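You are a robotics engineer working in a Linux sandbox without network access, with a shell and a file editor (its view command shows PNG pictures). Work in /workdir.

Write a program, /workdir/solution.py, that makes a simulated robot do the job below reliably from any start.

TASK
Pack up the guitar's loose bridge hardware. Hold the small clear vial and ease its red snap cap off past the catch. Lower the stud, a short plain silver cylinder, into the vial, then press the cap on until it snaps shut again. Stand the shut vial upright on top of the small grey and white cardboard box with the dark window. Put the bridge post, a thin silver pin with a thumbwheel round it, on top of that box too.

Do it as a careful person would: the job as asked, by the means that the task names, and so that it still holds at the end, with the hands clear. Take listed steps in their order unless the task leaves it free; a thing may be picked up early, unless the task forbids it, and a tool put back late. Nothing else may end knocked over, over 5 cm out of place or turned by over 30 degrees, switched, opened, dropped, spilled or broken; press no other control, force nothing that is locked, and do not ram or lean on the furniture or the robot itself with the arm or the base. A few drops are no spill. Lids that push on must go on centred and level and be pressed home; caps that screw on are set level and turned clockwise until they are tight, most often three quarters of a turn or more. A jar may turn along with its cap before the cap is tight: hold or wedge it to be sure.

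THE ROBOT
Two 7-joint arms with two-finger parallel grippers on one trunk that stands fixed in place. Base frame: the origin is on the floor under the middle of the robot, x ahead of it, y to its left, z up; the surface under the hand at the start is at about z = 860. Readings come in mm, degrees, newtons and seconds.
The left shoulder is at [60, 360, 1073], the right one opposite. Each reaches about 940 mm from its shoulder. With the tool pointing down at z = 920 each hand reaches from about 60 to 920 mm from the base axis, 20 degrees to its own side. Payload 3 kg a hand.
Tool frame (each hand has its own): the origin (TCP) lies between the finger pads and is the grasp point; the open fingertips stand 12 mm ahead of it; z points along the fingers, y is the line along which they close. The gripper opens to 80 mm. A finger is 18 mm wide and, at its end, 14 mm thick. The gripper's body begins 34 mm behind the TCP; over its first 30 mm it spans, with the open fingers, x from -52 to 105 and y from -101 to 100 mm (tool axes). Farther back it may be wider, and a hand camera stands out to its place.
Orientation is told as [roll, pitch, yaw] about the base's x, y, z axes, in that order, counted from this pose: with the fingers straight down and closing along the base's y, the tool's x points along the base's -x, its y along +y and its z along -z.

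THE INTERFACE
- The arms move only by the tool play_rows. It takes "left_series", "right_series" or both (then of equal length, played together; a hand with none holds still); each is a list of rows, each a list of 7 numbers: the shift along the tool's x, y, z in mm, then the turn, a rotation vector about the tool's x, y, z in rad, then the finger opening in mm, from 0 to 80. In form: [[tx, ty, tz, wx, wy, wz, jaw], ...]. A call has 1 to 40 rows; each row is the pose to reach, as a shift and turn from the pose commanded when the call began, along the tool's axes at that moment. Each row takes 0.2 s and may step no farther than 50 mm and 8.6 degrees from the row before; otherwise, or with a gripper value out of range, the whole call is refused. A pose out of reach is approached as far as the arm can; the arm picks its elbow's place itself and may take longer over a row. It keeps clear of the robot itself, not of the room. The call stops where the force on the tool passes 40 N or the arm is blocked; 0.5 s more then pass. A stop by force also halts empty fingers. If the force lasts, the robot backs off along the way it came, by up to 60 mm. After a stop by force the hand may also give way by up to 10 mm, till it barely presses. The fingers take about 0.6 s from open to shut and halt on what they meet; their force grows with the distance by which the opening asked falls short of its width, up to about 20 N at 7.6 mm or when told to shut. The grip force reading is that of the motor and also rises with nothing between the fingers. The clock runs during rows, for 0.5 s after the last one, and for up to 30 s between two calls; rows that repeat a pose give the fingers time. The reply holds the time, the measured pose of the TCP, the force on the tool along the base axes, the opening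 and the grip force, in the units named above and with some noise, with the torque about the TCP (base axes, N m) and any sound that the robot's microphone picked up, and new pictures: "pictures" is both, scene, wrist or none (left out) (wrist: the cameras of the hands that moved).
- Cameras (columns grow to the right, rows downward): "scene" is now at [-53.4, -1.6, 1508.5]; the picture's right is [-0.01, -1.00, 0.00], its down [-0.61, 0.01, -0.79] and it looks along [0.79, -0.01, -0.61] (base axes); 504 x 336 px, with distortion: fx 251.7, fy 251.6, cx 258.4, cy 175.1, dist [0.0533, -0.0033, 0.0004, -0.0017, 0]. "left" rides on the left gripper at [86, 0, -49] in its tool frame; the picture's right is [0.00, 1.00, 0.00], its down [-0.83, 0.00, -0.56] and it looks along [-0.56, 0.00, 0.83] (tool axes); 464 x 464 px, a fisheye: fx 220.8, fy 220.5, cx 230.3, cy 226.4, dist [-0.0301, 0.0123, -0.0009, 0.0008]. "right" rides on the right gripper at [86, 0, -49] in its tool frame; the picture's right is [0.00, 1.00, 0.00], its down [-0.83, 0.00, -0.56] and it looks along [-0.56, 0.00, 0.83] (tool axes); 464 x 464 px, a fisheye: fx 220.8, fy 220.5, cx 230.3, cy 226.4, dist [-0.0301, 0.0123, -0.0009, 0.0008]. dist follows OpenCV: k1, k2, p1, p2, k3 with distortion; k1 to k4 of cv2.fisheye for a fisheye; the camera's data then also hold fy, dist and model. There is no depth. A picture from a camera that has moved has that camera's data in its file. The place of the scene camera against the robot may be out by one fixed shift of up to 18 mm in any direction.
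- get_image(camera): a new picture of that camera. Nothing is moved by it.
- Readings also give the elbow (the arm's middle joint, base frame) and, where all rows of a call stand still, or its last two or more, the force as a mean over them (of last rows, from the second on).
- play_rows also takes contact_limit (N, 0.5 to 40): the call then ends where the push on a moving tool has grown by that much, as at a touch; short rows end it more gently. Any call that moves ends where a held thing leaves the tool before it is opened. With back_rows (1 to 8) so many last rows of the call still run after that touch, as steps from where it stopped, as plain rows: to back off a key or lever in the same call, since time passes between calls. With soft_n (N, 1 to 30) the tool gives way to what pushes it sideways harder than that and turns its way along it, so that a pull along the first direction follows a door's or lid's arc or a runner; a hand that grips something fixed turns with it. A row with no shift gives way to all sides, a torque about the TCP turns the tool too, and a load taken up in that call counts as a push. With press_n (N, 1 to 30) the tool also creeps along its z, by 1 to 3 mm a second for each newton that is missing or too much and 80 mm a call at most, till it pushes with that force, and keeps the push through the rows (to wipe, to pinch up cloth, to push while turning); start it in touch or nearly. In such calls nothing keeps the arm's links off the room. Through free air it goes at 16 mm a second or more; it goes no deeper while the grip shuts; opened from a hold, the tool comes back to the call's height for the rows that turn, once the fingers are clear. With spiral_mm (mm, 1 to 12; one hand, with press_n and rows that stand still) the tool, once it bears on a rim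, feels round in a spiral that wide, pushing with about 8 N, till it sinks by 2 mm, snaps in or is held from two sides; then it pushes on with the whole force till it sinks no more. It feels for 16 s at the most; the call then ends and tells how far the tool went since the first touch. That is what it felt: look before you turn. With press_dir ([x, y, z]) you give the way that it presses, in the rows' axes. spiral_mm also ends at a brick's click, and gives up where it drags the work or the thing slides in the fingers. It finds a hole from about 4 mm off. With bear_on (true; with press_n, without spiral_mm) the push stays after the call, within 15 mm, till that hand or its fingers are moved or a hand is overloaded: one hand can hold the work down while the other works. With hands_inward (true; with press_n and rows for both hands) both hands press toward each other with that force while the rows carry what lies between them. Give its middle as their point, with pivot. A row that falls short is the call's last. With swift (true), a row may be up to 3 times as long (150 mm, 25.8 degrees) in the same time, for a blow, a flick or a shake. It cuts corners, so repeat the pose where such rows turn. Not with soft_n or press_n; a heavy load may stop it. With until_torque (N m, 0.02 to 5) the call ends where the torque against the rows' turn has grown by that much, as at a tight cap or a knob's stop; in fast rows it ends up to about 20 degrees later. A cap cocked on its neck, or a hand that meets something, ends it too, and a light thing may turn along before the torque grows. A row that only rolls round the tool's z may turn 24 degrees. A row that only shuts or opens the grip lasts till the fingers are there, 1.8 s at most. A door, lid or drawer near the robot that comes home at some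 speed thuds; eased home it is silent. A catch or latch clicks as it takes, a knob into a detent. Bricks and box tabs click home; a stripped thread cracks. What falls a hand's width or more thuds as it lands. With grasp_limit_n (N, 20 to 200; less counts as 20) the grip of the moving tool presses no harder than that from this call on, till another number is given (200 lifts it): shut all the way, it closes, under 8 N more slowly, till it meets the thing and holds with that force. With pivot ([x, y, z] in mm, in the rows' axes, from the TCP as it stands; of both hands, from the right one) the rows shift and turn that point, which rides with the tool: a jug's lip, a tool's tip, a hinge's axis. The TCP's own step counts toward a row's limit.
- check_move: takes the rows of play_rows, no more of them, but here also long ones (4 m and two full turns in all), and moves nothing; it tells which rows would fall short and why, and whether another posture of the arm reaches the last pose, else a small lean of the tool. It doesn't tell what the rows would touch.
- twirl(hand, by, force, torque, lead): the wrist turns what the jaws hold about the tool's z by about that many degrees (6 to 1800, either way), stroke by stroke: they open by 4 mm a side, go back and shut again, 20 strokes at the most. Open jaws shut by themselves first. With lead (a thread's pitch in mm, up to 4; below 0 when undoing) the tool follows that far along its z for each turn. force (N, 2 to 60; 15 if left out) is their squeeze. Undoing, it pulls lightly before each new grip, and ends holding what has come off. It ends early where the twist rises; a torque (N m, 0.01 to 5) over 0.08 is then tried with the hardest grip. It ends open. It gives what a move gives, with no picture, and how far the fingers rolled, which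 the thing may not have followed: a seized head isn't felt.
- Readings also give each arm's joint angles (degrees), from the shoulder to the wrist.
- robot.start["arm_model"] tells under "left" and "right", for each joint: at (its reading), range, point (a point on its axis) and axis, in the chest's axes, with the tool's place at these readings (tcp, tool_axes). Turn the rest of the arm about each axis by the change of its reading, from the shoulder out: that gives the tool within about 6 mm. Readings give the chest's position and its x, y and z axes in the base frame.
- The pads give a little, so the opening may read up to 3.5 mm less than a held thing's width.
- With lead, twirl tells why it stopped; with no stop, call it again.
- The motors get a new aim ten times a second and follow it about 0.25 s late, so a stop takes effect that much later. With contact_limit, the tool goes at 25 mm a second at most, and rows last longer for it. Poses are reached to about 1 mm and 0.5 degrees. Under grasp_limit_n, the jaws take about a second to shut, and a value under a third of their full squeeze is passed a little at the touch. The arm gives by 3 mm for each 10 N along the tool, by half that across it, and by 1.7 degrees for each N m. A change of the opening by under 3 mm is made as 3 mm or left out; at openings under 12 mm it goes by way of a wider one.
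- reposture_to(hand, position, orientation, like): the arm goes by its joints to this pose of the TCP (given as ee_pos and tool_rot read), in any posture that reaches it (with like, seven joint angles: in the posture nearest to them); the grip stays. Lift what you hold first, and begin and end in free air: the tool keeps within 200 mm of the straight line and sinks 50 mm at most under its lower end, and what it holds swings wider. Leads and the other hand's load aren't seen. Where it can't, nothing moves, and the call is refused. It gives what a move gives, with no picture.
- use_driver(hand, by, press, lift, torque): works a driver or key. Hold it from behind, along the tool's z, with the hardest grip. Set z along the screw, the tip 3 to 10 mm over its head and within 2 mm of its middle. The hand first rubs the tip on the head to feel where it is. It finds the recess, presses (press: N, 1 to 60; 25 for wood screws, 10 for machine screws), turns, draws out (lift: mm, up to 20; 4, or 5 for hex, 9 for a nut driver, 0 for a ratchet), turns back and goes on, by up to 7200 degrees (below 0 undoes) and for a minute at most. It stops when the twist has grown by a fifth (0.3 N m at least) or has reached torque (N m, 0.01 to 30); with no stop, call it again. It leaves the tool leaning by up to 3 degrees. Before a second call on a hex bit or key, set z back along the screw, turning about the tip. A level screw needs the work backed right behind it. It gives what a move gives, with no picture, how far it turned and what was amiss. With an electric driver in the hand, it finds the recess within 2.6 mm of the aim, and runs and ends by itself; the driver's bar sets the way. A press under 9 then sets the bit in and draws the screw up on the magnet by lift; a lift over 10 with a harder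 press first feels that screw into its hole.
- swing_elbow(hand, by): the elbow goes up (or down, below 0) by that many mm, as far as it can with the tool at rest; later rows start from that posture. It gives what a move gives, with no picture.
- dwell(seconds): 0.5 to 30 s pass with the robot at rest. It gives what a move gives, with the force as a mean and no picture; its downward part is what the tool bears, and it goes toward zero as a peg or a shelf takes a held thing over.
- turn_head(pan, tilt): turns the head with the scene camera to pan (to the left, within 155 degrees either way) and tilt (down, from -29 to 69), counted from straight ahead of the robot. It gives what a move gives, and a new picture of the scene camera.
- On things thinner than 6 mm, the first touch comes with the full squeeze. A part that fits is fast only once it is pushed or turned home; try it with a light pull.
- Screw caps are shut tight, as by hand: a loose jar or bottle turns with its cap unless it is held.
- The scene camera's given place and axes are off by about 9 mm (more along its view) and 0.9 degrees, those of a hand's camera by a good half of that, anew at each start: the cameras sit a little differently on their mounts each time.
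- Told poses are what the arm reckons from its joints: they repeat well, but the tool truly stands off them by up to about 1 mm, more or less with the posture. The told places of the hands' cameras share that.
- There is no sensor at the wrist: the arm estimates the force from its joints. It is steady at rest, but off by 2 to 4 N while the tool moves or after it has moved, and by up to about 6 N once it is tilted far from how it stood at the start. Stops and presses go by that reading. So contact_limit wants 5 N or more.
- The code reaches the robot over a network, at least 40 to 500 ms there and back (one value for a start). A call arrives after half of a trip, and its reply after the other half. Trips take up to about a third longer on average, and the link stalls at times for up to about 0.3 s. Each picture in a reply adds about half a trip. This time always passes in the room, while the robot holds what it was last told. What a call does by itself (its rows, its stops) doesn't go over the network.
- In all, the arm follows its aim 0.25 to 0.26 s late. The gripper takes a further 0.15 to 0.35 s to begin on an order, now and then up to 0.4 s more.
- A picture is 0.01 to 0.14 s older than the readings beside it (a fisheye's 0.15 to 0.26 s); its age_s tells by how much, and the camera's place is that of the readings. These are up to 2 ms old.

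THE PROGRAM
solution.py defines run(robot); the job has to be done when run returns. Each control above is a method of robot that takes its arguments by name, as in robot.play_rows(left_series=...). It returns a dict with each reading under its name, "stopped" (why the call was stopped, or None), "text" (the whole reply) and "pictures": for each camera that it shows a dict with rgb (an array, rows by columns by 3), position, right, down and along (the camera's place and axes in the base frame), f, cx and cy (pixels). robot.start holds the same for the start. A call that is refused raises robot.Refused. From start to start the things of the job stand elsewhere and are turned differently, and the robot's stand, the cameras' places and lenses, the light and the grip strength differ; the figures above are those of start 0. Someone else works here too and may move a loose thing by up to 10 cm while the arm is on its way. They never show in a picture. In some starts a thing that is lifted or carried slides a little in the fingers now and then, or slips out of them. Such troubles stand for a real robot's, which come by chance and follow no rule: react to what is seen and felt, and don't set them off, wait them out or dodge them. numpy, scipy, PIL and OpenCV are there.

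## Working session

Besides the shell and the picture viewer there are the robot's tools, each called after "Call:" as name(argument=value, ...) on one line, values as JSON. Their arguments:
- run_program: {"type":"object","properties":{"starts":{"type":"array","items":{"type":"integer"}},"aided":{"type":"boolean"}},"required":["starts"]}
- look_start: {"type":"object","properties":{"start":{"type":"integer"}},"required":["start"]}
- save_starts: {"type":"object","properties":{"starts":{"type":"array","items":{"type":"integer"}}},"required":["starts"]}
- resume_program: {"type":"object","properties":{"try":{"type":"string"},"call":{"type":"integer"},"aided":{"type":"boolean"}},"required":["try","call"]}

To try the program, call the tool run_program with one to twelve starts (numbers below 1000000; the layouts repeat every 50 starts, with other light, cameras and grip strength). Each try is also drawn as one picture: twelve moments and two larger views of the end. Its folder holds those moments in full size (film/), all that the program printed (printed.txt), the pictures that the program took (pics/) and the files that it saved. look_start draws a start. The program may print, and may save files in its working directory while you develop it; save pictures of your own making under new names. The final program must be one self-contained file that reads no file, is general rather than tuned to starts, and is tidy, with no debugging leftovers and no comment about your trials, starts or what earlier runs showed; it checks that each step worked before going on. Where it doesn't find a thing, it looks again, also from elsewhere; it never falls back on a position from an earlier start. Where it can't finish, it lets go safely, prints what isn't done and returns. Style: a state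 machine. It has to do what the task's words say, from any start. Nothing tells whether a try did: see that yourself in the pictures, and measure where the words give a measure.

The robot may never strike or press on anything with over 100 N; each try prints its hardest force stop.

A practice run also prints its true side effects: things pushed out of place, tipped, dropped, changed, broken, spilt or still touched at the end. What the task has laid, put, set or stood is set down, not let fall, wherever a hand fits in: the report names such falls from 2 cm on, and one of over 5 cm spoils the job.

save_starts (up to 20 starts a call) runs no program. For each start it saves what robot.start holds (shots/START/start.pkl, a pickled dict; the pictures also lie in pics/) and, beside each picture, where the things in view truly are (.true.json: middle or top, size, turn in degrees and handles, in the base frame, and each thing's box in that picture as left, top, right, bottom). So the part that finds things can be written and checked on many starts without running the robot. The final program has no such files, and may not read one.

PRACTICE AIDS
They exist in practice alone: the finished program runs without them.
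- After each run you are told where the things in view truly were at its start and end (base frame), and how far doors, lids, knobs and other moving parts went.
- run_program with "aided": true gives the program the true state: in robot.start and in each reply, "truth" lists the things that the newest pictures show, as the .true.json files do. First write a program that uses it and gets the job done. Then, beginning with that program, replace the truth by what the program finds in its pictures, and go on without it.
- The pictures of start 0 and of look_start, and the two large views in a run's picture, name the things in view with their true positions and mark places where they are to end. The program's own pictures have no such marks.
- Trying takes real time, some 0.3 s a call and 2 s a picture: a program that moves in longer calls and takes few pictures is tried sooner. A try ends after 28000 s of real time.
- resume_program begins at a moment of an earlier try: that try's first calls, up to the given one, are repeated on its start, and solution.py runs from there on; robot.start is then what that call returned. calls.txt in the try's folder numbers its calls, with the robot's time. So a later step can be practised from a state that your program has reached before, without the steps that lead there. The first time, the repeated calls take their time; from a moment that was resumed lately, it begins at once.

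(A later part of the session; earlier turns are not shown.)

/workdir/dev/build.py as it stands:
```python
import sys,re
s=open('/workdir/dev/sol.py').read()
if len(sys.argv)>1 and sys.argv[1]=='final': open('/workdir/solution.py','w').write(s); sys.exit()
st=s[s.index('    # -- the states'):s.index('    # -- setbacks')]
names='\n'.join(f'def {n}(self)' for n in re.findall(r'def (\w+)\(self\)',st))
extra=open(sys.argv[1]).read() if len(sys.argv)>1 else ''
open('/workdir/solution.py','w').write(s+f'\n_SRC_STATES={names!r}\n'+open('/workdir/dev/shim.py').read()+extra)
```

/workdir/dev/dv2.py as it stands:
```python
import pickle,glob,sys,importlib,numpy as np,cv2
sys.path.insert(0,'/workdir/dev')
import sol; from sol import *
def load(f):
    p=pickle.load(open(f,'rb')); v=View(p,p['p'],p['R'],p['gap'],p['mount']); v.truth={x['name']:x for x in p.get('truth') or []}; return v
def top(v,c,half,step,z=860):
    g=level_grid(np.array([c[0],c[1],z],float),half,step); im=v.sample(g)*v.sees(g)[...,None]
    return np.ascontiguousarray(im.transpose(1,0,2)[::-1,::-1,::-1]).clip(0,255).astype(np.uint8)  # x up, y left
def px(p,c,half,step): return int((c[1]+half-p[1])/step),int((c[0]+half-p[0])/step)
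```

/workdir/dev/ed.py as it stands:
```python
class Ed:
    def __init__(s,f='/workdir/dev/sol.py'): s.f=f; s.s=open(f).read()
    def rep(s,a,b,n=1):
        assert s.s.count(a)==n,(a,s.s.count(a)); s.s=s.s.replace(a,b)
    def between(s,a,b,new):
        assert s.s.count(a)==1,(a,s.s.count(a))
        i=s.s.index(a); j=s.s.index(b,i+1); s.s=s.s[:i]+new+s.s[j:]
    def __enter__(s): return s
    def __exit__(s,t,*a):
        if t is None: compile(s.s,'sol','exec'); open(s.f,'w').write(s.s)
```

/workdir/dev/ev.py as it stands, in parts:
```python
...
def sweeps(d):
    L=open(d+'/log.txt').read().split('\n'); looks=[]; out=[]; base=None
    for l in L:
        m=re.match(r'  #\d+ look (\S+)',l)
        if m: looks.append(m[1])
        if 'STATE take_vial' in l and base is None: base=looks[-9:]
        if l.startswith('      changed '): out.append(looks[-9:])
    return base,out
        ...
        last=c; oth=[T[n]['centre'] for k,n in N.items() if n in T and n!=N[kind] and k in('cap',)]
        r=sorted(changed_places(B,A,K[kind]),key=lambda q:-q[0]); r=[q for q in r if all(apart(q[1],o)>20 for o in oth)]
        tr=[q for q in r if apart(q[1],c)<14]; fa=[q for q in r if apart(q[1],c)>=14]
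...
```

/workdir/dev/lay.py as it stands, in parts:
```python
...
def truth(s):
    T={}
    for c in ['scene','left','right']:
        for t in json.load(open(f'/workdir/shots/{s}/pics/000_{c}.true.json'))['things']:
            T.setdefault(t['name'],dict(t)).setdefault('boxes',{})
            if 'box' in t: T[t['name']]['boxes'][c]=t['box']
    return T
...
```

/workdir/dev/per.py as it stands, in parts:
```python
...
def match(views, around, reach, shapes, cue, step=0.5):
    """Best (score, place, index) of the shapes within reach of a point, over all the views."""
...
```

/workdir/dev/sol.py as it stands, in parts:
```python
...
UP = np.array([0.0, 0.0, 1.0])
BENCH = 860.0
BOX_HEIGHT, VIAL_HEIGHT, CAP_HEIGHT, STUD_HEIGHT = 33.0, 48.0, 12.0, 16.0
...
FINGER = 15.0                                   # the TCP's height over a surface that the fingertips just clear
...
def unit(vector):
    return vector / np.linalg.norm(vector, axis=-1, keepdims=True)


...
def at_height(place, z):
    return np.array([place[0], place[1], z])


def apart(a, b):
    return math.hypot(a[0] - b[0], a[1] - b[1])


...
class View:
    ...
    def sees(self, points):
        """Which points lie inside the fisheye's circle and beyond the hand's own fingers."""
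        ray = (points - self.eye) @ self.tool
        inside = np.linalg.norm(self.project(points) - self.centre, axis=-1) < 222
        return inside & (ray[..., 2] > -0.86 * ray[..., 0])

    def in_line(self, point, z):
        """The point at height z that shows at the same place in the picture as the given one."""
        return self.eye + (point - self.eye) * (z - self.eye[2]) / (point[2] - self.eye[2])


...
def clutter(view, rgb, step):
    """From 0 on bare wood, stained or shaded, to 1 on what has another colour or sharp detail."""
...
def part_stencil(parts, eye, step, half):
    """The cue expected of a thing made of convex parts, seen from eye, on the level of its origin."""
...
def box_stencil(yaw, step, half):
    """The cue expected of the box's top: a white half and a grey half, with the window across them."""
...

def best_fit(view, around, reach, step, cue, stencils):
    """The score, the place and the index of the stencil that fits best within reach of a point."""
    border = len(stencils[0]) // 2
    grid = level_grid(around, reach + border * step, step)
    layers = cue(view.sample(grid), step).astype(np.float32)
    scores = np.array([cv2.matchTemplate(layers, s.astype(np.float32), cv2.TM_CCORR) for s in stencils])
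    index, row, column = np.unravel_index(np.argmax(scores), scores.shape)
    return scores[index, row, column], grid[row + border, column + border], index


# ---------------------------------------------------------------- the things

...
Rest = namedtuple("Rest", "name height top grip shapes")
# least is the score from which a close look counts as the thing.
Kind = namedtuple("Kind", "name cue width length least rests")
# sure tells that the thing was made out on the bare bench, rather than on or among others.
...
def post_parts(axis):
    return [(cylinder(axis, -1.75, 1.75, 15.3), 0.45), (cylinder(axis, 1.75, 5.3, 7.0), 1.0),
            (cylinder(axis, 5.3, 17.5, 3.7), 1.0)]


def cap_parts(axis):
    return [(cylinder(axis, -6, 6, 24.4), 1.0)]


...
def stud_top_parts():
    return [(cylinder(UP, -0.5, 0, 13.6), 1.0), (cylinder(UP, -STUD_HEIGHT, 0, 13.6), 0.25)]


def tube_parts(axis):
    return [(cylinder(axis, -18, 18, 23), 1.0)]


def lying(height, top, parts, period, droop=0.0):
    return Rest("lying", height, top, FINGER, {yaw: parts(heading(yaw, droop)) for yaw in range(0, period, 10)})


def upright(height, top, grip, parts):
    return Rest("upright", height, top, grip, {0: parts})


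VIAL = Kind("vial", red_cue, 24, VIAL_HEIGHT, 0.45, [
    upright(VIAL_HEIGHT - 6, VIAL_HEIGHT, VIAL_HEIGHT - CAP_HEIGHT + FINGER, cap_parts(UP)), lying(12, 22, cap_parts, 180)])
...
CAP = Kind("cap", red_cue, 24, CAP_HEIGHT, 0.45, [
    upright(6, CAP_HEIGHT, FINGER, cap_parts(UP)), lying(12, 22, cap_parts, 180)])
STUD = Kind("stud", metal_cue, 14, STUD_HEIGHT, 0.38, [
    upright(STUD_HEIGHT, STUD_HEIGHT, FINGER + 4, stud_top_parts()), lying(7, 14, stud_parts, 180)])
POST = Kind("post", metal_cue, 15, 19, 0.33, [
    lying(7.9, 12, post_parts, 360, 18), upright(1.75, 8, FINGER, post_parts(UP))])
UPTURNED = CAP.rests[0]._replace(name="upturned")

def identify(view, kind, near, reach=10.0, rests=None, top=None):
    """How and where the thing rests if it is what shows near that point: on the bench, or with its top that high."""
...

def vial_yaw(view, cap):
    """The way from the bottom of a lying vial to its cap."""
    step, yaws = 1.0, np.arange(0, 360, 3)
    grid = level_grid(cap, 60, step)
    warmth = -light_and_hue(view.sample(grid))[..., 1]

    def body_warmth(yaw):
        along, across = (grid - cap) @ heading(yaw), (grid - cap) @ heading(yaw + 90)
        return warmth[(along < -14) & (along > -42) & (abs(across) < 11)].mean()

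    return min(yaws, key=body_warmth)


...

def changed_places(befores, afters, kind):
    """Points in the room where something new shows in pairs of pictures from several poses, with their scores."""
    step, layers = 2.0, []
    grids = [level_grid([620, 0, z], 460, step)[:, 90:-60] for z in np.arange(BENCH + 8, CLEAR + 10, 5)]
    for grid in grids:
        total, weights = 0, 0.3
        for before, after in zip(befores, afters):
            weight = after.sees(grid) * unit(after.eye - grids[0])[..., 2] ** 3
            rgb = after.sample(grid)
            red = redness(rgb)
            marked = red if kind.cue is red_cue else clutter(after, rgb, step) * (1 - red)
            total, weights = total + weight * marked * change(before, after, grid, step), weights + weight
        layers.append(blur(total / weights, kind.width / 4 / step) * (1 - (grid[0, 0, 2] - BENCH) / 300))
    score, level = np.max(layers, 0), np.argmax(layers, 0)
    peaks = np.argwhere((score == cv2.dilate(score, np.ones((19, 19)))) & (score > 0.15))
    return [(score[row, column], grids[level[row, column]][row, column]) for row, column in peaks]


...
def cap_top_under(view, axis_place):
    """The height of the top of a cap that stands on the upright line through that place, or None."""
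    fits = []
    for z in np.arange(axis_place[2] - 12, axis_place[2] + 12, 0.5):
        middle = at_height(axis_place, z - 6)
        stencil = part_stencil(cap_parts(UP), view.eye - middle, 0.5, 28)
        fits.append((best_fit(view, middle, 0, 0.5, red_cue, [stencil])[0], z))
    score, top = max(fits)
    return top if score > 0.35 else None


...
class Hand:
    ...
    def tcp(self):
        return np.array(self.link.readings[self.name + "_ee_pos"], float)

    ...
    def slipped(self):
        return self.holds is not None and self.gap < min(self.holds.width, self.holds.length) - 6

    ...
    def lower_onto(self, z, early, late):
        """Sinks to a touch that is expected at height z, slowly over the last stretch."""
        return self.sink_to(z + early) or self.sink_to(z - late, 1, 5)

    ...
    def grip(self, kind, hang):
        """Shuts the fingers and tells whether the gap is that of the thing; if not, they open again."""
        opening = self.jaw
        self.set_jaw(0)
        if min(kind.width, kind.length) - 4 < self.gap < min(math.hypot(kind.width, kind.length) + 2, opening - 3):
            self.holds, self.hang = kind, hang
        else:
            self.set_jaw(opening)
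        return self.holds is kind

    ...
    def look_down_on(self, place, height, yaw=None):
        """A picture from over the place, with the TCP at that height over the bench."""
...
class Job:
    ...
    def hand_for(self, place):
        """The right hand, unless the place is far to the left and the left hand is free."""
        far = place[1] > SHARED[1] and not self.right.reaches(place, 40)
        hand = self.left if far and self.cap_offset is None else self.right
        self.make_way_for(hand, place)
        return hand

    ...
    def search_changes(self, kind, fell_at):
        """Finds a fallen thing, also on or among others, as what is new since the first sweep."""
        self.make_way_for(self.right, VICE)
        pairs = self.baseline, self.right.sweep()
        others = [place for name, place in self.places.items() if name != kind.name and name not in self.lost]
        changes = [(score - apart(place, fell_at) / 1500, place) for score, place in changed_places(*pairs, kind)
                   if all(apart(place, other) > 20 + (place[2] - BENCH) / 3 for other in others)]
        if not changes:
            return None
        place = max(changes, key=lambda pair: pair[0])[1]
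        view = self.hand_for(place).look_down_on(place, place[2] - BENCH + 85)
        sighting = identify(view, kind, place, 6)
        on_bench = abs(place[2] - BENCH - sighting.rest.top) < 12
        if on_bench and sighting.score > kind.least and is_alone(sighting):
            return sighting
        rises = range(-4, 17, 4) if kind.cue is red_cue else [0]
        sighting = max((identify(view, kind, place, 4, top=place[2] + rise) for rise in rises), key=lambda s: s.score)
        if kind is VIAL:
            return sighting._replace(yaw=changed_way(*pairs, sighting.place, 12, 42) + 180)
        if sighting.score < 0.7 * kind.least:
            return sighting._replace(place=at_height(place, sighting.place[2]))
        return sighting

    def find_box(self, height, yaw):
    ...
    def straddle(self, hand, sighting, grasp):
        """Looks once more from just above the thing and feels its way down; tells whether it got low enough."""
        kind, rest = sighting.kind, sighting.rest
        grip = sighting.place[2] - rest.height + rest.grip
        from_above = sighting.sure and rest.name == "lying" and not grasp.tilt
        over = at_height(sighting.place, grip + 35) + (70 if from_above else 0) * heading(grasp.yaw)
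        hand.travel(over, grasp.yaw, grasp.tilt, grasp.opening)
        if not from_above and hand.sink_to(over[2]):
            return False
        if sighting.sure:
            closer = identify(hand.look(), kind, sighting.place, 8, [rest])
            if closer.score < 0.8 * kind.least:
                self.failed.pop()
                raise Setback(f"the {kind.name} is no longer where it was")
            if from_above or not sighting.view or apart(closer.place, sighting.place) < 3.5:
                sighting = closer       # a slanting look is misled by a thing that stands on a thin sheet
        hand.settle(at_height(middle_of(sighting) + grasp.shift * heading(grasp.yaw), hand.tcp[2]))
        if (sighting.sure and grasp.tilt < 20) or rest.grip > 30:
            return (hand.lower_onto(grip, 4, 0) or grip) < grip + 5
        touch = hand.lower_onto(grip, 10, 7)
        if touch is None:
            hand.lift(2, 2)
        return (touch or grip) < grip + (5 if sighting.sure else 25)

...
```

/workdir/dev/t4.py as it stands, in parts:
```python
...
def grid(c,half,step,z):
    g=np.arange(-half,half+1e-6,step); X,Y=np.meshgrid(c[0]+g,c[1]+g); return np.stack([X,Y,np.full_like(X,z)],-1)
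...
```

View /workdir/dev/m.png

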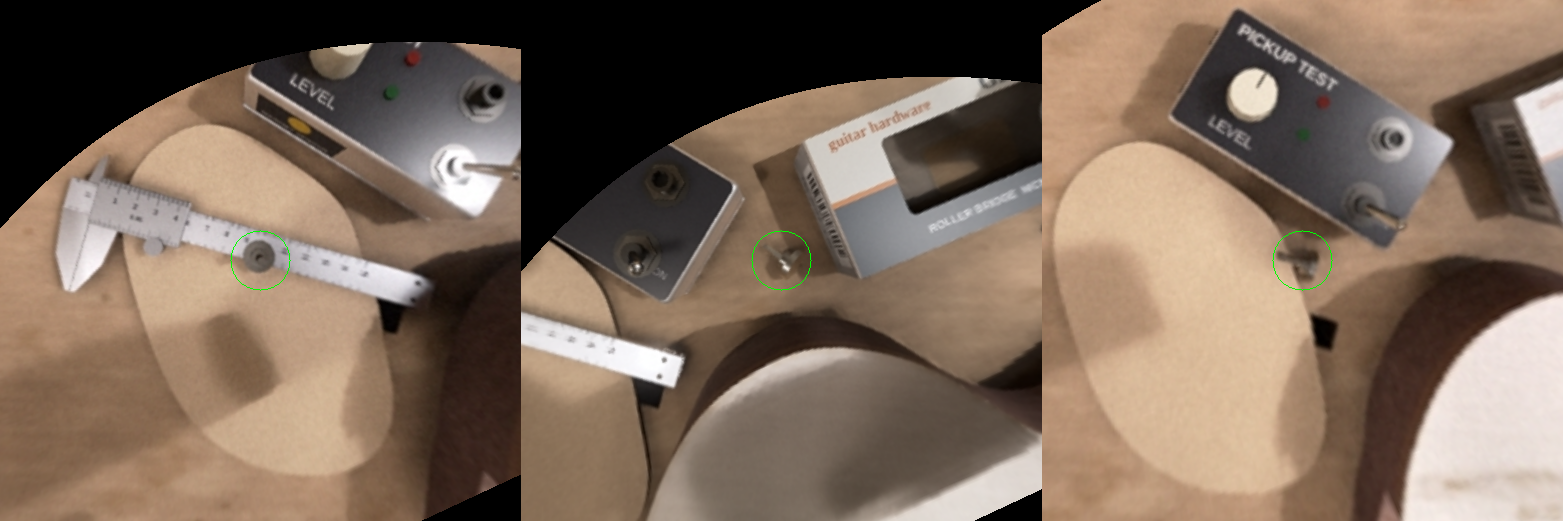

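```bash
cd /workdir/dev; cat > tri.py <<'E'
from dv2 import *
import re,time
N={'stud':'tailpiece stud','post':'bridge post','cap':'red vial cap','vial':'red vial cap'}
K={'stud':STUD,'post':POST,'cap':CAP,'vial':VIAL}
def cases(d):
    L=open(d+'/log.txt').read().split('\n'); looks=[]; last=None
    for l in L:
        m=re.match(r'  #\d+ look (\S+)',l)
        if m: looks.append(m[1])
        m=re.match(r'      found (\w+) \[(.*?)\] (\d+) ([\d.]+) (\w+) err \[(.*?)\]',l)
        if m:
            kind=looks[-1].split('_')[-1]
            if kind in('stud','post') and np.hypot(*map(float,m[6].split()))<8:
                p=np.array(list(map(float,m[2].split())))
                if last is not None and apart(p,last)<5: continue
                last=p
                yield kind,m[1],p,int(m[3]),m[5],looks[-10:]
def fit(view,kind,rest,yaw,place,reach):
    step=0.5; half=1.3*max(np.linalg.norm(p,axis=1).max() for p,_ in rest.shapes[yaw])+6
    return best_fit(view,place,reach,step,kind.cue,[part_stencil(rest.shapes[yaw],view.eye-place,step,half)])[0]
if __name__=='__main__':
  for d in sys.argv[1:]:
    for kind,rn,p,yaw,sure,looks in cases(d):
        V=[load(f'{d}/{t}.pkl') for t in looks]; T={}
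        for v in V: T.update(v.truth)
        t=T[N[kind]]; k=K[kind]; rest=[r for r in k.rests if r.name==rn][0]
        if yaw not in rest.shapes: yaw=list(rest.shapes)[0]
        truez=t['centre'][2]+{('stud','upright'):8,('stud','lying'):0,('post','upright'):-7.7,('post','lying'):2.7}[kind,rn]
        out=[]
        for pw in (2,4):
            zs=np.arange(max(BENCH+rest.height,p[2]-10),p[2]+16,1.0); sc=[]
            for z in zs:
                q=V[-1].in_line(p,z)
                sc.append(sum(fit(v,k,rest,yaw,q,0.5)*unit(v.eye-q)[2]**pw for v in V[:-1] if v.sees(q)))
            out.append((round(zs[np.argmax(sc)]-truez,1),round(max(sc),2)))
        print(d[-7:],looks[-1][:3],kind,rn,sure,'base',round(truez-rest.height-860,1),'old',round(p[2]-truez,1),'new',[(float(a),float(b)) for a,b in out])
E
python3 tri.py ../runs/01[2-9]_start*
```

```text
start14 27_ stud upright sure base 4.0 old -4.0 new [(3.0, 1.4), (3.0, 0.82)]
start14 35_ stud upright UNSURE base 4.0 old -2.0 new [(4.0, 1.16), (3.0, 0.84)]
start14 45_ stud upright UNSURE base 4.0 old 3.0 new [(4.0, 0.94), (4.0, 0.69)]
start14 55_ stud upright UNSURE base 8.0 old -1.0 new [(3.0, 0.97), (2.0, 0.6)]
start14 65_ stud upright UNSURE base 36.0 old -19.0 new [(-23.0, 0.3), (-27.0, 0.13)]
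start15 27_ stud upright UNSURE base 4.0 old 3.0 new [(3.0, 1.38), (2.0, 0.93)]
start15 34_ stud upright sure base 4.0 old -4.0 new [(2.0, 1.16), (2.0, 0.63)]
start15 42_ stud upright UNSURE base 0.0 old 7.0 new [(3.0, 0.93), (3.0, 0.69)]
start15 52_ stud upright UNSURE base 4.0 old 3.0 new [(2.0, 1.02), (2.0, 0.79)]
start16 27_ stud lying UNSURE base 3.0 old 1.0 new [(2.0, 0.8), (2.0, 0.56)]
start16 39_ stud upright UNSURE base -1.0 old -2.0 new [(1.0, 0.64), (1.0, 0.46)]
start16 54_ stud upright UNSURE base 4.0 old -2.0 new [(2.0, 1.52), (2.0, 1.06)]
start16 61_ stud lying sure base 0.0 old 0.0 new [(3.0, 1.0), (3.0, 0.48)]
start16 74_ stud lying UNSURE base 0.0 old -1.0 new [(3.0, 1.3), (3.0, 0.73)]
start16 86_ stud upright sure base 0.0 old 0.0 new [(3.0, 1.57), (3.0, 1.17)]
start16 94_ stud upright UNSURE base 0.0 old 2.0 new [(3.0, 1.19), (3.0, 0.81)]
start17 33_ stud lying sure base 0.0 old 0.0 new [(5.0, 0.9), (5.0, 0.7)]
start17 49_ stud lying sure base 0.0 old 0.0 new [(2.0, 1.85), (1.0, 1.16)]
start17 76_ stud upright sure base 0.0 old 0.0 new [(3.0, 2.33), (3.0, 1.49)]
start18 33_ stud lying sure base 0.0 old 0.0 new [(4.0, 0.88), (4.0, 0.62)]
start18 48_ stud lying sure base 0.0 old 0.0 new [(0.0, 1.68), (1.0, 1.07)]
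start19 137 post upright sure base -1.5 old 1.5 new [(3.5, 1.06), (2.5, 0.83)]
start19 192 post upright sure base -1.5 old 1.5 new [(1.5, 1.04), (1.5, 0.82)]
start20 145 post lying UNSURE base 3.8 old -7.8 new [(1.2, 1.87), (1.2, 1.22)]
start20 158 post lying sure base 3.8 old -3.8 new [(1.2, 1.74), (1.2, 1.07)]
start20 180 post lying sure base -0.2 old 0.2 new [(2.2, 1.68), (1.2, 1.08)]
start20 202 post lying UNSURE base -0.2 old -3.8 new [(0.2, 0.99), (0.2, 0.7)]
start21 149 post upright UNSURE base 7.5 old -7.5 new [(-2.5, 0.76), (3.5, 0.48)]
```

```bash
cd /workdir/dev; cat > conf.py <<'E'
from dv2 import *
import re
N={'stud':'tailpiece stud','post':'bridge post'}
out={}
for f in sorted(glob.glob('../runs/01[0-9]_start*/*_take_[sp][to]*.pkl')+glob.glob('../runs/00[5-9]_start*/*_take_[sp][to]*.pkl')):
    try: v=load(f)
    except Exception: continue
    if v.tcp[2]>965: continue
    for k,n in N.items():
        t=v.truth.get(n)
        if not t: continue
        c=np.array(t['centre'])
        if apart(c,v.eye)>45 or c[2]>873: continue
        key=(f.split('/')[2],k,tuple((c/8).round()))
        if key in out: continue
        a=identify(v,STUD,c,10); b=identify(v,POST,c,10); out[key]=1
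        print(k,int(t['tilt']),f'stud {a.rest.name[0]} {a.score:.2f} post {b.rest.name[0]} {b.score:.2f} d {a.score-b.score:+.2f}')
E
python3 conf.py | sort | awk '{printf "%s | ", $0; if(NR%3==0) print ""}'
```

```text
post 104 stud l 0.34 post l 0.28 d +0.05 | post 104 stud l 0.46 post u 0.38 d +0.09 | post 104 stud u 0.44 post u 0.32 d +0.12 | 
post 104 stud u 0.79 post u 0.65 d +0.14 | post 104 stud u 0.80 post u 0.66 d +0.13 | post 104 stud u 0.82 post u 0.70 d +0.12 | 
post 112 stud l 0.29 post l 0.46 d -0.17 | post 112 stud l 0.35 post l 0.51 d -0.16 | post 112 stud l 0.38 post l 0.41 d -0.02 | 
post 112 stud u 0.32 post l 0.33 d -0.01 | post 112 stud u 0.36 post l 0.52 d -0.16 | post 136 stud l 0.33 post l 0.52 d -0.20 | 
post 136 stud u 0.32 post l 0.47 d -0.16 | post 147 stud l 0.32 post l 0.46 d -0.14 | post 29 stud l 0.35 post l 0.46 d -0.11 | 
post 5 stud l 0.31 post l 0.36 d -0.05 | post 5 stud l 0.31 post l 0.39 d -0.09 | post 5 stud l 0.31 post l 0.45 d -0.13 | 
post 5 stud l 0.31 post l 0.53 d -0.22 | post 5 stud l 0.32 post l 0.43 d -0.11 | post 5 stud l 0.33 post l 0.45 d -0.12 | 
post 5 stud l 0.33 post l 0.47 d -0.15 | post 5 stud l 0.33 post l 0.48 d -0.16 | post 5 stud l 0.33 post l 0.49 d -0.16 | 
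post 5 stud l 0.33 post l 0.51 d -0.18 | post 5 stud l 0.34 post l 0.47 d -0.12 | post 5 stud l 0.34 post l 0.49 d -0.15 | 
post 5 stud l 0.35 post l 0.41 d -0.06 | post 5 stud l 0.36 post l 0.54 d -0.18 | post 5 stud l 0.37 post l 0.44 d -0.06 | 
post 5 stud l 0.37 post l 0.45 d -0.08 | post 5 stud l 0.38 post l 0.38 d -0.00 | post 5 stud l 0.39 post l 0.48 d -0.08 | 
post 5 stud l 0.39 post l 0.48 d -0.09 | post 5 stud u 0.29 post l 0.43 d -0.14 | post 5 stud u 0.29 post l 0.51 d -0.22 | 
post 5 stud u 0.31 post l 0.41 d -0.11 | post 5 stud u 0.31 post l 0.44 d -0.13 | post 5 stud u 0.32 post l 0.51 d -0.19 | 
post 5 stud u 0.34 post l 0.44 d -0.10 | post 5 stud u 0.36 post l 0.44 d -0.09 | post 5 stud u 0.37 post l 0.43 d -0.07 | 
post 5 stud u 0.37 post l 0.45 d -0.09 | post 5 stud u 0.38 post l 0.50 d -0.12 | post 5 stud u 0.40 post l 0.42 d -0.02 | 
post 5 stud u 0.51 post l 0.48 d +0.03 | stud 0 stud u 0.50 post u 0.43 d +0.07 | stud 0 stud u 0.51 post u 0.42 d +0.09 | 
stud 0 stud u 0.51 post u 0.45 d +0.07 | stud 0 stud u 0.53 post u 0.45 d +0.08 | stud 0 stud u 0.53 post u 0.45 d +0.08 | 
stud 0 stud u 0.53 post u 0.47 d +0.06 | stud 0 stud u 0.54 post u 0.45 d +0.10 | stud 0 stud u 0.57 post u 0.49 d +0.08 | 
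stud 0 stud u 0.59 post u 0.52 d +0.07 | stud 0 stud u 0.59 post u 0.53 d +0.06 | stud 0 stud u 0.59 post u 0.53 d +0.06 | 
stud 0 stud u 0.59 post u 0.56 d +0.03 | stud 0 stud u 0.60 post u 0.52 d +0.08 | stud 0 stud u 0.60 post u 0.54 d +0.05 | 
stud 0 stud u 0.60 post u 0.57 d +0.04 | stud 0 stud u 0.60 post u 0.58 d +0.02 | stud 0 stud u 0.61 post u 0.53 d +0.08 | 
stud 0 stud u 0.61 post u 0.54 d +0.07 | stud 0 stud u 0.61 post u 0.54 d +0.07 | stud 0 stud u 0.61 post u 0.54 d +0.07 | 
stud 0 stud u 0.61 post u 0.54 d +0.07 | stud 0 stud u 0.61 post u 0.55 d +0.05 | stud 0 stud u 0.61 post u 0.56 d +0.06 | 
stud 0 stud u 0.62 post u 0.53 d +0.09 | stud 0 stud u 0.62 post u 0.54 d +0.07 | stud 0 stud u 0.62 post u 0.54 d +0.08 | 
stud 0 stud u 0.62 post u 0.54 d +0.08 | stud 0 stud u 0.62 post u 0.54 d +0.08 | stud 0 stud u 0.62 post u 0.55 d +0.07 | 
stud 0 stud u 0.62 post u 0.55 d +0.07 | stud 0 stud u 0.62 post u 0.58 d +0.04 | stud 0 stud u 0.63 post u 0.57 d +0.06 | 
stud 0 stud u 0.63 post u 0.57 d +0.07 | stud 0 stud u 0.63 post u 0.58 d +0.05 | stud 0 stud u 0.63 post u 0.60 d +0.03 | 
stud 0 stud u 0.64 post u 0.55 d +0.08 | stud 0 stud u 0.65 post u 0.54 d +0.11 | stud 0 stud u 0.66 post u 0.56 d +0.10 | 
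stud 0 stud u 0.72 post u 0.58 d +0.13 | stud 0 stud u 0.72 post u 0.64 d +0.08 | stud 180 stud u 0.66 post u 0.53 d +0.13 | 
stud 180 stud u 0.66 post u 0.53 d +0.13 | stud 180 stud u 0.66 post u 0.53 d +0.13 | stud 68 stud l 0.34 post l 0.41 d -0.08 | 
stud 90 stud l 0.37 post l 0.39 d -0.02 | stud 90 stud l 0.39 post l 0.44 d -0.05 | stud 90 stud l 0.40 post l 0.41 d -0.01 | 
stud 90 stud l 0.43 post l 0.45 d -0.01 | stud 90 stud l 0.43 post l 0.46 d -0.03 | stud 90 stud l 0.44 post l 0.44 d +0.00 | 
stud 90 stud l 0.45 post l 0.42 d +0.03 | stud 90 stud l 0.45 post l 0.44 d +0.01 | stud 90 stud l 0.47 post l 0.44 d +0.03 | 
stud 90 stud l 0.48 post l 0.46 d +0.02 | stud 90 stud l 0.49 post l 0.43 d +0.06 | stud 90 stud l 0.49 post l 0.45 d +0.04 | 
stud 90 stud u 0.44 post l 0.50 d -0.06 | 
```

```bash
cd /workdir/dev; cp sol.py sol_v4.py; python3 - <<'E'
from ed import Ed
with Ed() as e:
    e.rep('''# least is the score from which a close look counts as the thing.
Kind = namedtuple("Kind", "name cue width length least rests")''','''# thinnest is the least gap at which the fingers hold it, least the score from which a close look counts as it.
Kind = namedtuple("Kind", "name cue width length thinnest least rests")''')
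    e.between('VIAL = Kind("vial"','UPTURNED =','''VIAL = Kind("vial", red_cue, 24, VIAL_HEIGHT, 19, 0.45, [
    upright(VIAL_HEIGHT - 6, VIAL_HEIGHT, VIAL_HEIGHT - CAP_HEIGHT + FINGER, cap_parts(UP)),
    lying(12, 22, cap_parts, 180)])
OPEN_VIAL = Kind("open vial", metal_cue, 23, 36, 19, 0.4, [
    upright(18, 36, 40, tube_parts(UP)), lying(11.5, 21, tube_parts, 180)])
CAP = Kind("cap", red_cue, 24, CAP_HEIGHT, 8, 0.45, [
    upright(6, CAP_HEIGHT, FINGER, cap_parts(UP)), lying(12, 22, cap_parts, 180)])
STUD = Kind("stud", metal_cue, 14, STUD_HEIGHT, 10, 0.38, [
    upright(STUD_HEIGHT, STUD_HEIGHT, FINGER + 4, stud_top_parts()), lying(7, 14, stud_parts, 180)])
POST = Kind("post", metal_cue, 15, 19, 2, 0.33, [
    lying(7.9, 12, post_parts, 360, 18), upright(1.75, 8, FINGER + 1.5, post_parts(UP))])
''')
    e.rep("return self.holds is not None and self.gap < min(self.holds.width, self.holds.length) - 6","return self.holds is not None and self.gap < self.holds.thinnest - 1")
    e.rep("if min(kind.width, kind.length) - 4 < self.gap <","if kind.thinnest < self.gap <")
    e.rep('''def best_fit(view, around''','''def fit_at(view, cue, parts, place):
    """How well a thing made of those parts fits the picture at just that place."""
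    return best_fit(view, place, 0, 0.5, cue, [part_stencil(parts, view.eye - place, 0.5, 28)])[0]


def best_fit(view, around''')
    e.between('''    fits = []
    for z in np.arange(axis_place[2] - 12''','''    return top if score > 0.35''','''    score, top = max((fit_at(view, red_cue, cap_parts(UP), at_height(axis_place, z - 6)), z)
                     for z in np.arange(axis_place[2] - 12, axis_place[2] + 12, 0.5))
''')
    e.rep('''def vial_yaw(view, cap):''','''def with_height(sighting, views):
    """The sighting, moved along its line of sight to where pictures from other places show the thing best."""
    def fit(place):
        return sum(fit_at(view, sighting.kind.cue, parts, place) * unit(view.eye - place)[2] ** 4
                   for view in views if view.sees(place))

    parts, z = sighting.rest.shapes[sighting.yaw], sighting.place[2]
    heights = np.arange(max(z - 10, BENCH + sighting.rest.height), z + 16)
    return sighting._replace(place=max((sighting.view.in_line(sighting.place, z) for z in heights), key=fit))


def vial_yaw(view, cap):''')
    e.rep('''def changed_places(befores, afters, kind):
    """Points in the room where something new shows in pairs of pictures from several poses, with their scores."""''',
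'''def changed_places(befores, afters, kind, others):
    """Scores and points where something new, but none of the others, shows in pairs of pictures from several poses."""''')
    e.rep('''            marked = red if kind.cue is red_cue else clutter(after, rgb, step) * (1 - red)
''','''            marked = red if kind.cue is red_cue else clutter(after, rgb, step) * (1 - red)
            for point in (other + rise * UP for other in others for rise in (6, 24, 42)):
                weight = weight * (np.linalg.norm(grid - after.in_line(point, grid[0, 0, 2]), axis=-1) > 18)
''')
    e.between('''        changes = [(score - apart''','''        view = self.hand_for(place).look_down_on(place, place[2] - BENCH + 85)''','''        changes = [(score - apart(place, fell_at) / 1500, place) for score, place in changed_places(*pairs, kind, others)]
        merit, place = max(changes, key=lambda pair: pair[0], default=(-1, None))
        if merit < 0.25 - 0.04 * self.setbacks:
            return None
''')
    e.rep('''            return sighting._replace(place=at_height(place, sighting.place[2]))
        return sighting
''','''            return sighting._replace(place=at_height(place, sighting.place[2]))
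        return with_height(sighting, pairs[1])
''')
    e.rep("touch = hand.lower_onto(grip, 10, 7)","touch = hand.lower_onto(grip, 10, min(3 + 2 * len(self.failed), 9))")
E
python3 - <<'E'
import re
s=open('/workdir/dev/sol.py').read()
a=s.index('def fit_at'); b=s.index('def best_fit'); c=s.index('# ---------------------------------------------------------------- the things')
s=s[:a]+s[b:c].rstrip('\n')+'\n\n\n'+s[a:b]+s[c:]
open('/workdir/dev/sol.py','w').write(s)
E
awk 'length>120{print FILENAME": "FNR": "length}' sol.py
sed -i 's/changed_places(B,A,K\[kind\])/changed_places(B,A,K[kind],oth2)/; s/^        r=sorted/        oth2=[np.array(T["red vial cap"]["centre"])-[0,0,42 if kind=="post" else 6]] if kind in("post","stud") and "red vial cap" in T else []\n        r=sorted/; s/; r=\[q for q in r if all.*$//' ev.py; time python3 ev.py ../runs/019_start2[01] ../runs/019_start19 ../runs/016_start1[45] 2>&1 | cut -c1-170
```

```text
sol.py: 458: 121
sol.py: 810: 122
start20 19_ vial [513 132 902] 0 true [(0.55, [-1, 0, -4])] false []
start20 30_ vial [487  98 902] 0 true [(0.53, [-1, -2, -4])] false []
start20 49_ vial [711   0 876] 97 true [(0.4, [1, 2, 7])] false []
start20 64_ vial [ 718 -128  902] 0 true [(0.47, [2, -2, -4])] false []
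start20 77_ vial [577 112 872] 90 true [(0.53, [1, 0, 6])] false []
start20 93_ vial [684 -33 906] 0 true [(0.46, [0, 1, -3])] false []
start20 106 vial [516  80 902] 0 true [(0.59, [0, 0, -4])] false []
start20 117 vial [587  97 902] 0 true [(0.56, [-1, 1, -4])] false []
start20 136 post [648 -19 869] 112 true [(0.62, [4, 3, -1])] false [(0.41, [772, -256, 888])]
start20 149 post [628   7 869] 112 true [(0.46, [-6, 1, -1])] false [(0.4, [772, -256, 888])]
start20 171 post [513  68 865] 112 true [(0.46, [-1, 2, 3])] false [(0.42, [770, -254, 883])]
start20 193 post [ 702 -134  865] 112 true [(0.4, [-2, 0, 3])] false [(0.4, [772, -256, 888])]
start21 19_ vial [535 166 902] 0 true [(0.54, [-1, 4, -4])] false []
start21 30_ vial [491 104 902] 0 true [(0.59, [1, 2, -4])] false []
start21 48_ vial [740 -75 906] 0 true [(0.53, [0, 3, -8])] false []
start21 61_ vial [609  94 902] 0 true [(0.57, [-1, 2, -4])] false []
start21 72_ vial [737 -80 878] 81 true [(0.51, [1, 4, 5])] false []
start21 97_ vial [686  27 902] 0 true [(0.53, [0, 3, -9])] false []
start21 110 vial [551 145 902] 0 true [(0.55, [-3, 3, -4])] false []
start21 121 vial [641  67 902] 0 true [(0.53, [-1, 3, -4])] false []
start21 140 post [716 -49 877] 104 true [(0.52, [4, 1, -9])] false [(0.52, [810, -262, 868])]
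start21 152 post [555  65 873] 104 true [] false [(0.82, [544, 38, 868])]
start21 164 post [572  69 873] 104 true [] false [(0.84, [590, 98, 868])]
start21 176 post [568  53 873] 104 true [] false [(0.83, [632, 114, 868])]
start21 190 post [ 725 -103  867] 89 true [(0.41, [-3, 1, 1])] false [(0.83, [584, 96, 868])]
start19 19_ vial [551 151 902] 0 true [] false []
start19 31_ vial [543 156 902] 0 true [(0.32, [-5, 4, -4])] false []
start19 49_ vial [735 -39 906] 0 true [(0.37, [3, -1, -8])] false []
start19 62_ vial [686  35 906] 0 true [(0.53, [0, -1, -8])] false []
start19 75_ vial [ 785 -181  935] 0 true [(0.4, [-5, -1, -7])] false []
start19 88_ vial [600 106 902] 0 true [(0.57, [0, -2, -4])] false []
start19 110 vial [ 769 -133  902] 0 true [(0.47, [1, -1, -4])] false []
start19 128 post [632 202 868] 104 true [(0.63, [0, -2, 0])] false [(0.49, [808, -202, 883])]
Traceback (most recent call last):
  File "/workdir/dev/ev.py", line 15, in <module>
    base,out=sweeps(d); B=[load(f'{d}/{t}.pkl') for t in base]; last=None
             ~~~~~~^^^
  File "/workdir/dev/ev.py", line 6, in sweeps
    L=open(d+'/log.txt').read().split('\n'); looks=[]; out=[]; base=None
      ~~~~^^^^^^^^^^^^^^
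FileNotFoundError: [Errno 2] No such file or directory: '../runs/016_start1[45]/log.txt'
real	5m50.928s
user	5m46.854s
sys	0m11.763s
```

```bash
cd /workdir/dev; python3 - <<'E'
from dv2 import *
import ev
d='../runs/019_start21'; base,out=ev.sweeps(d); sw=[s for s in out if s[0].startswith('140')][0]
rows=[[],[]]
for b,a in list(zip(base,sw))[:4]:
    for r,t in zip(rows,(b,a)):
        v=load(f'{d}/{t}.pkl'); c=(810,-262); im=top(v,c,90,0.5,868); cv2.circle(im,px(c,c,90,0.5),20,(0,255,0),1); r.append(im)
print(v.truth.get('red vial cap'))
cv2.imwrite('m.png',np.vstack([np.hstack(r) for r in rows]))
E
```

```text
{'name': 'red vial cap', 'centre': [813.0, -299.0, 935.0], 'size': [25.0, 23.0, 12.0], 'yaw': 105.0, 'tilt': 0, 'foot_top_z': [929.0, 941.0]}
```

View /workdir/dev/m.png

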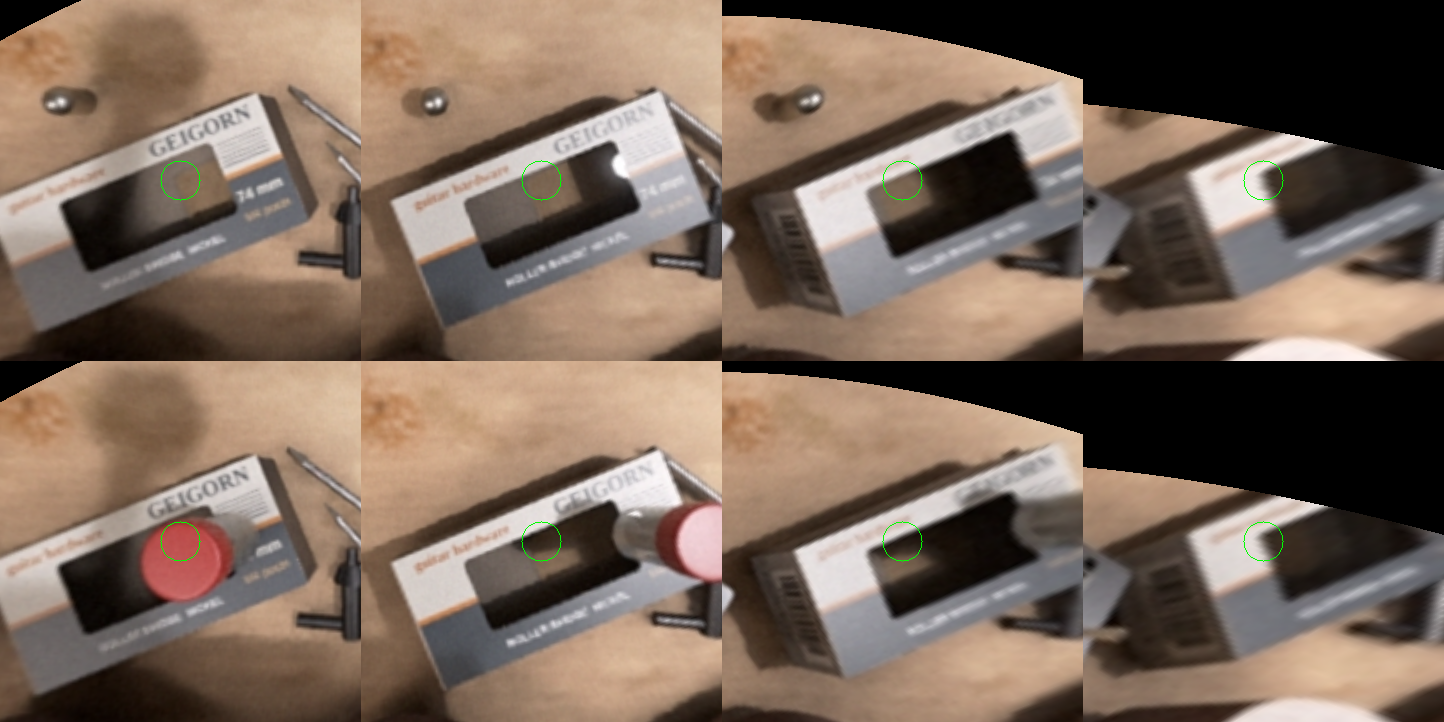

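```bash
cd /workdir/dev; python3 - <<'E'
from ed import Ed
with Ed() as e:
    e.rep('''def changed_places(befores, afters, kind, others):
    """Scores and points where something new, but none of the others, shows in pairs of pictures from several poses."""''','''def changed_places(befores, afters, kind):
    """Points in the room where something new shows in pairs of pictures from several poses, with their scores."""''')
    e.rep('''            for point in (other + rise * UP for other in others for rise in (6, 24, 42)):
                weight = weight * (np.linalg.norm(grid - after.in_line(point, grid[0, 0, 2]), axis=-1) > 18)
''','')
    e.rep('''        changes = [(score - apart(place, fell_at) / 1500, place) for score, place in changed_places(*pairs, kind, others)]
''','''        changes = [(score - apart(place, fell_at) / 1500, place) for score, place in changed_places(*pairs, kind)
                   if all(apart(place, other) > 20 + (place[2] - BENCH) / 3 + other[2] - BENCH for other in others)]
''')
    e.rep('''        for step in (2.5, 1.0):'''[4:]+'''
        score, place, index = best_fit(view, place, reach, step, print_cue, [box_stencil(yaw, step, 75) for yaw in yaws])
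''','''    for step in (2.5, 1.0):
        stencils = [box_stencil(yaw, step, 75) for yaw in yaws]
        score, place, index = best_fit(view, place, reach, step, print_cue, stencils)
''')
E
sed -i 's/changed_places(B,A,K\[kind\],oth2)/changed_places(B,A,K[kind])/' ev.py
awk 'length>120{print FILENAME": "FNR": "length}' sol.py; python3 build.py; python3 -c "import ast;ast.parse(open('/workdir/solution.py').read())"
```

```text
(no output)
```

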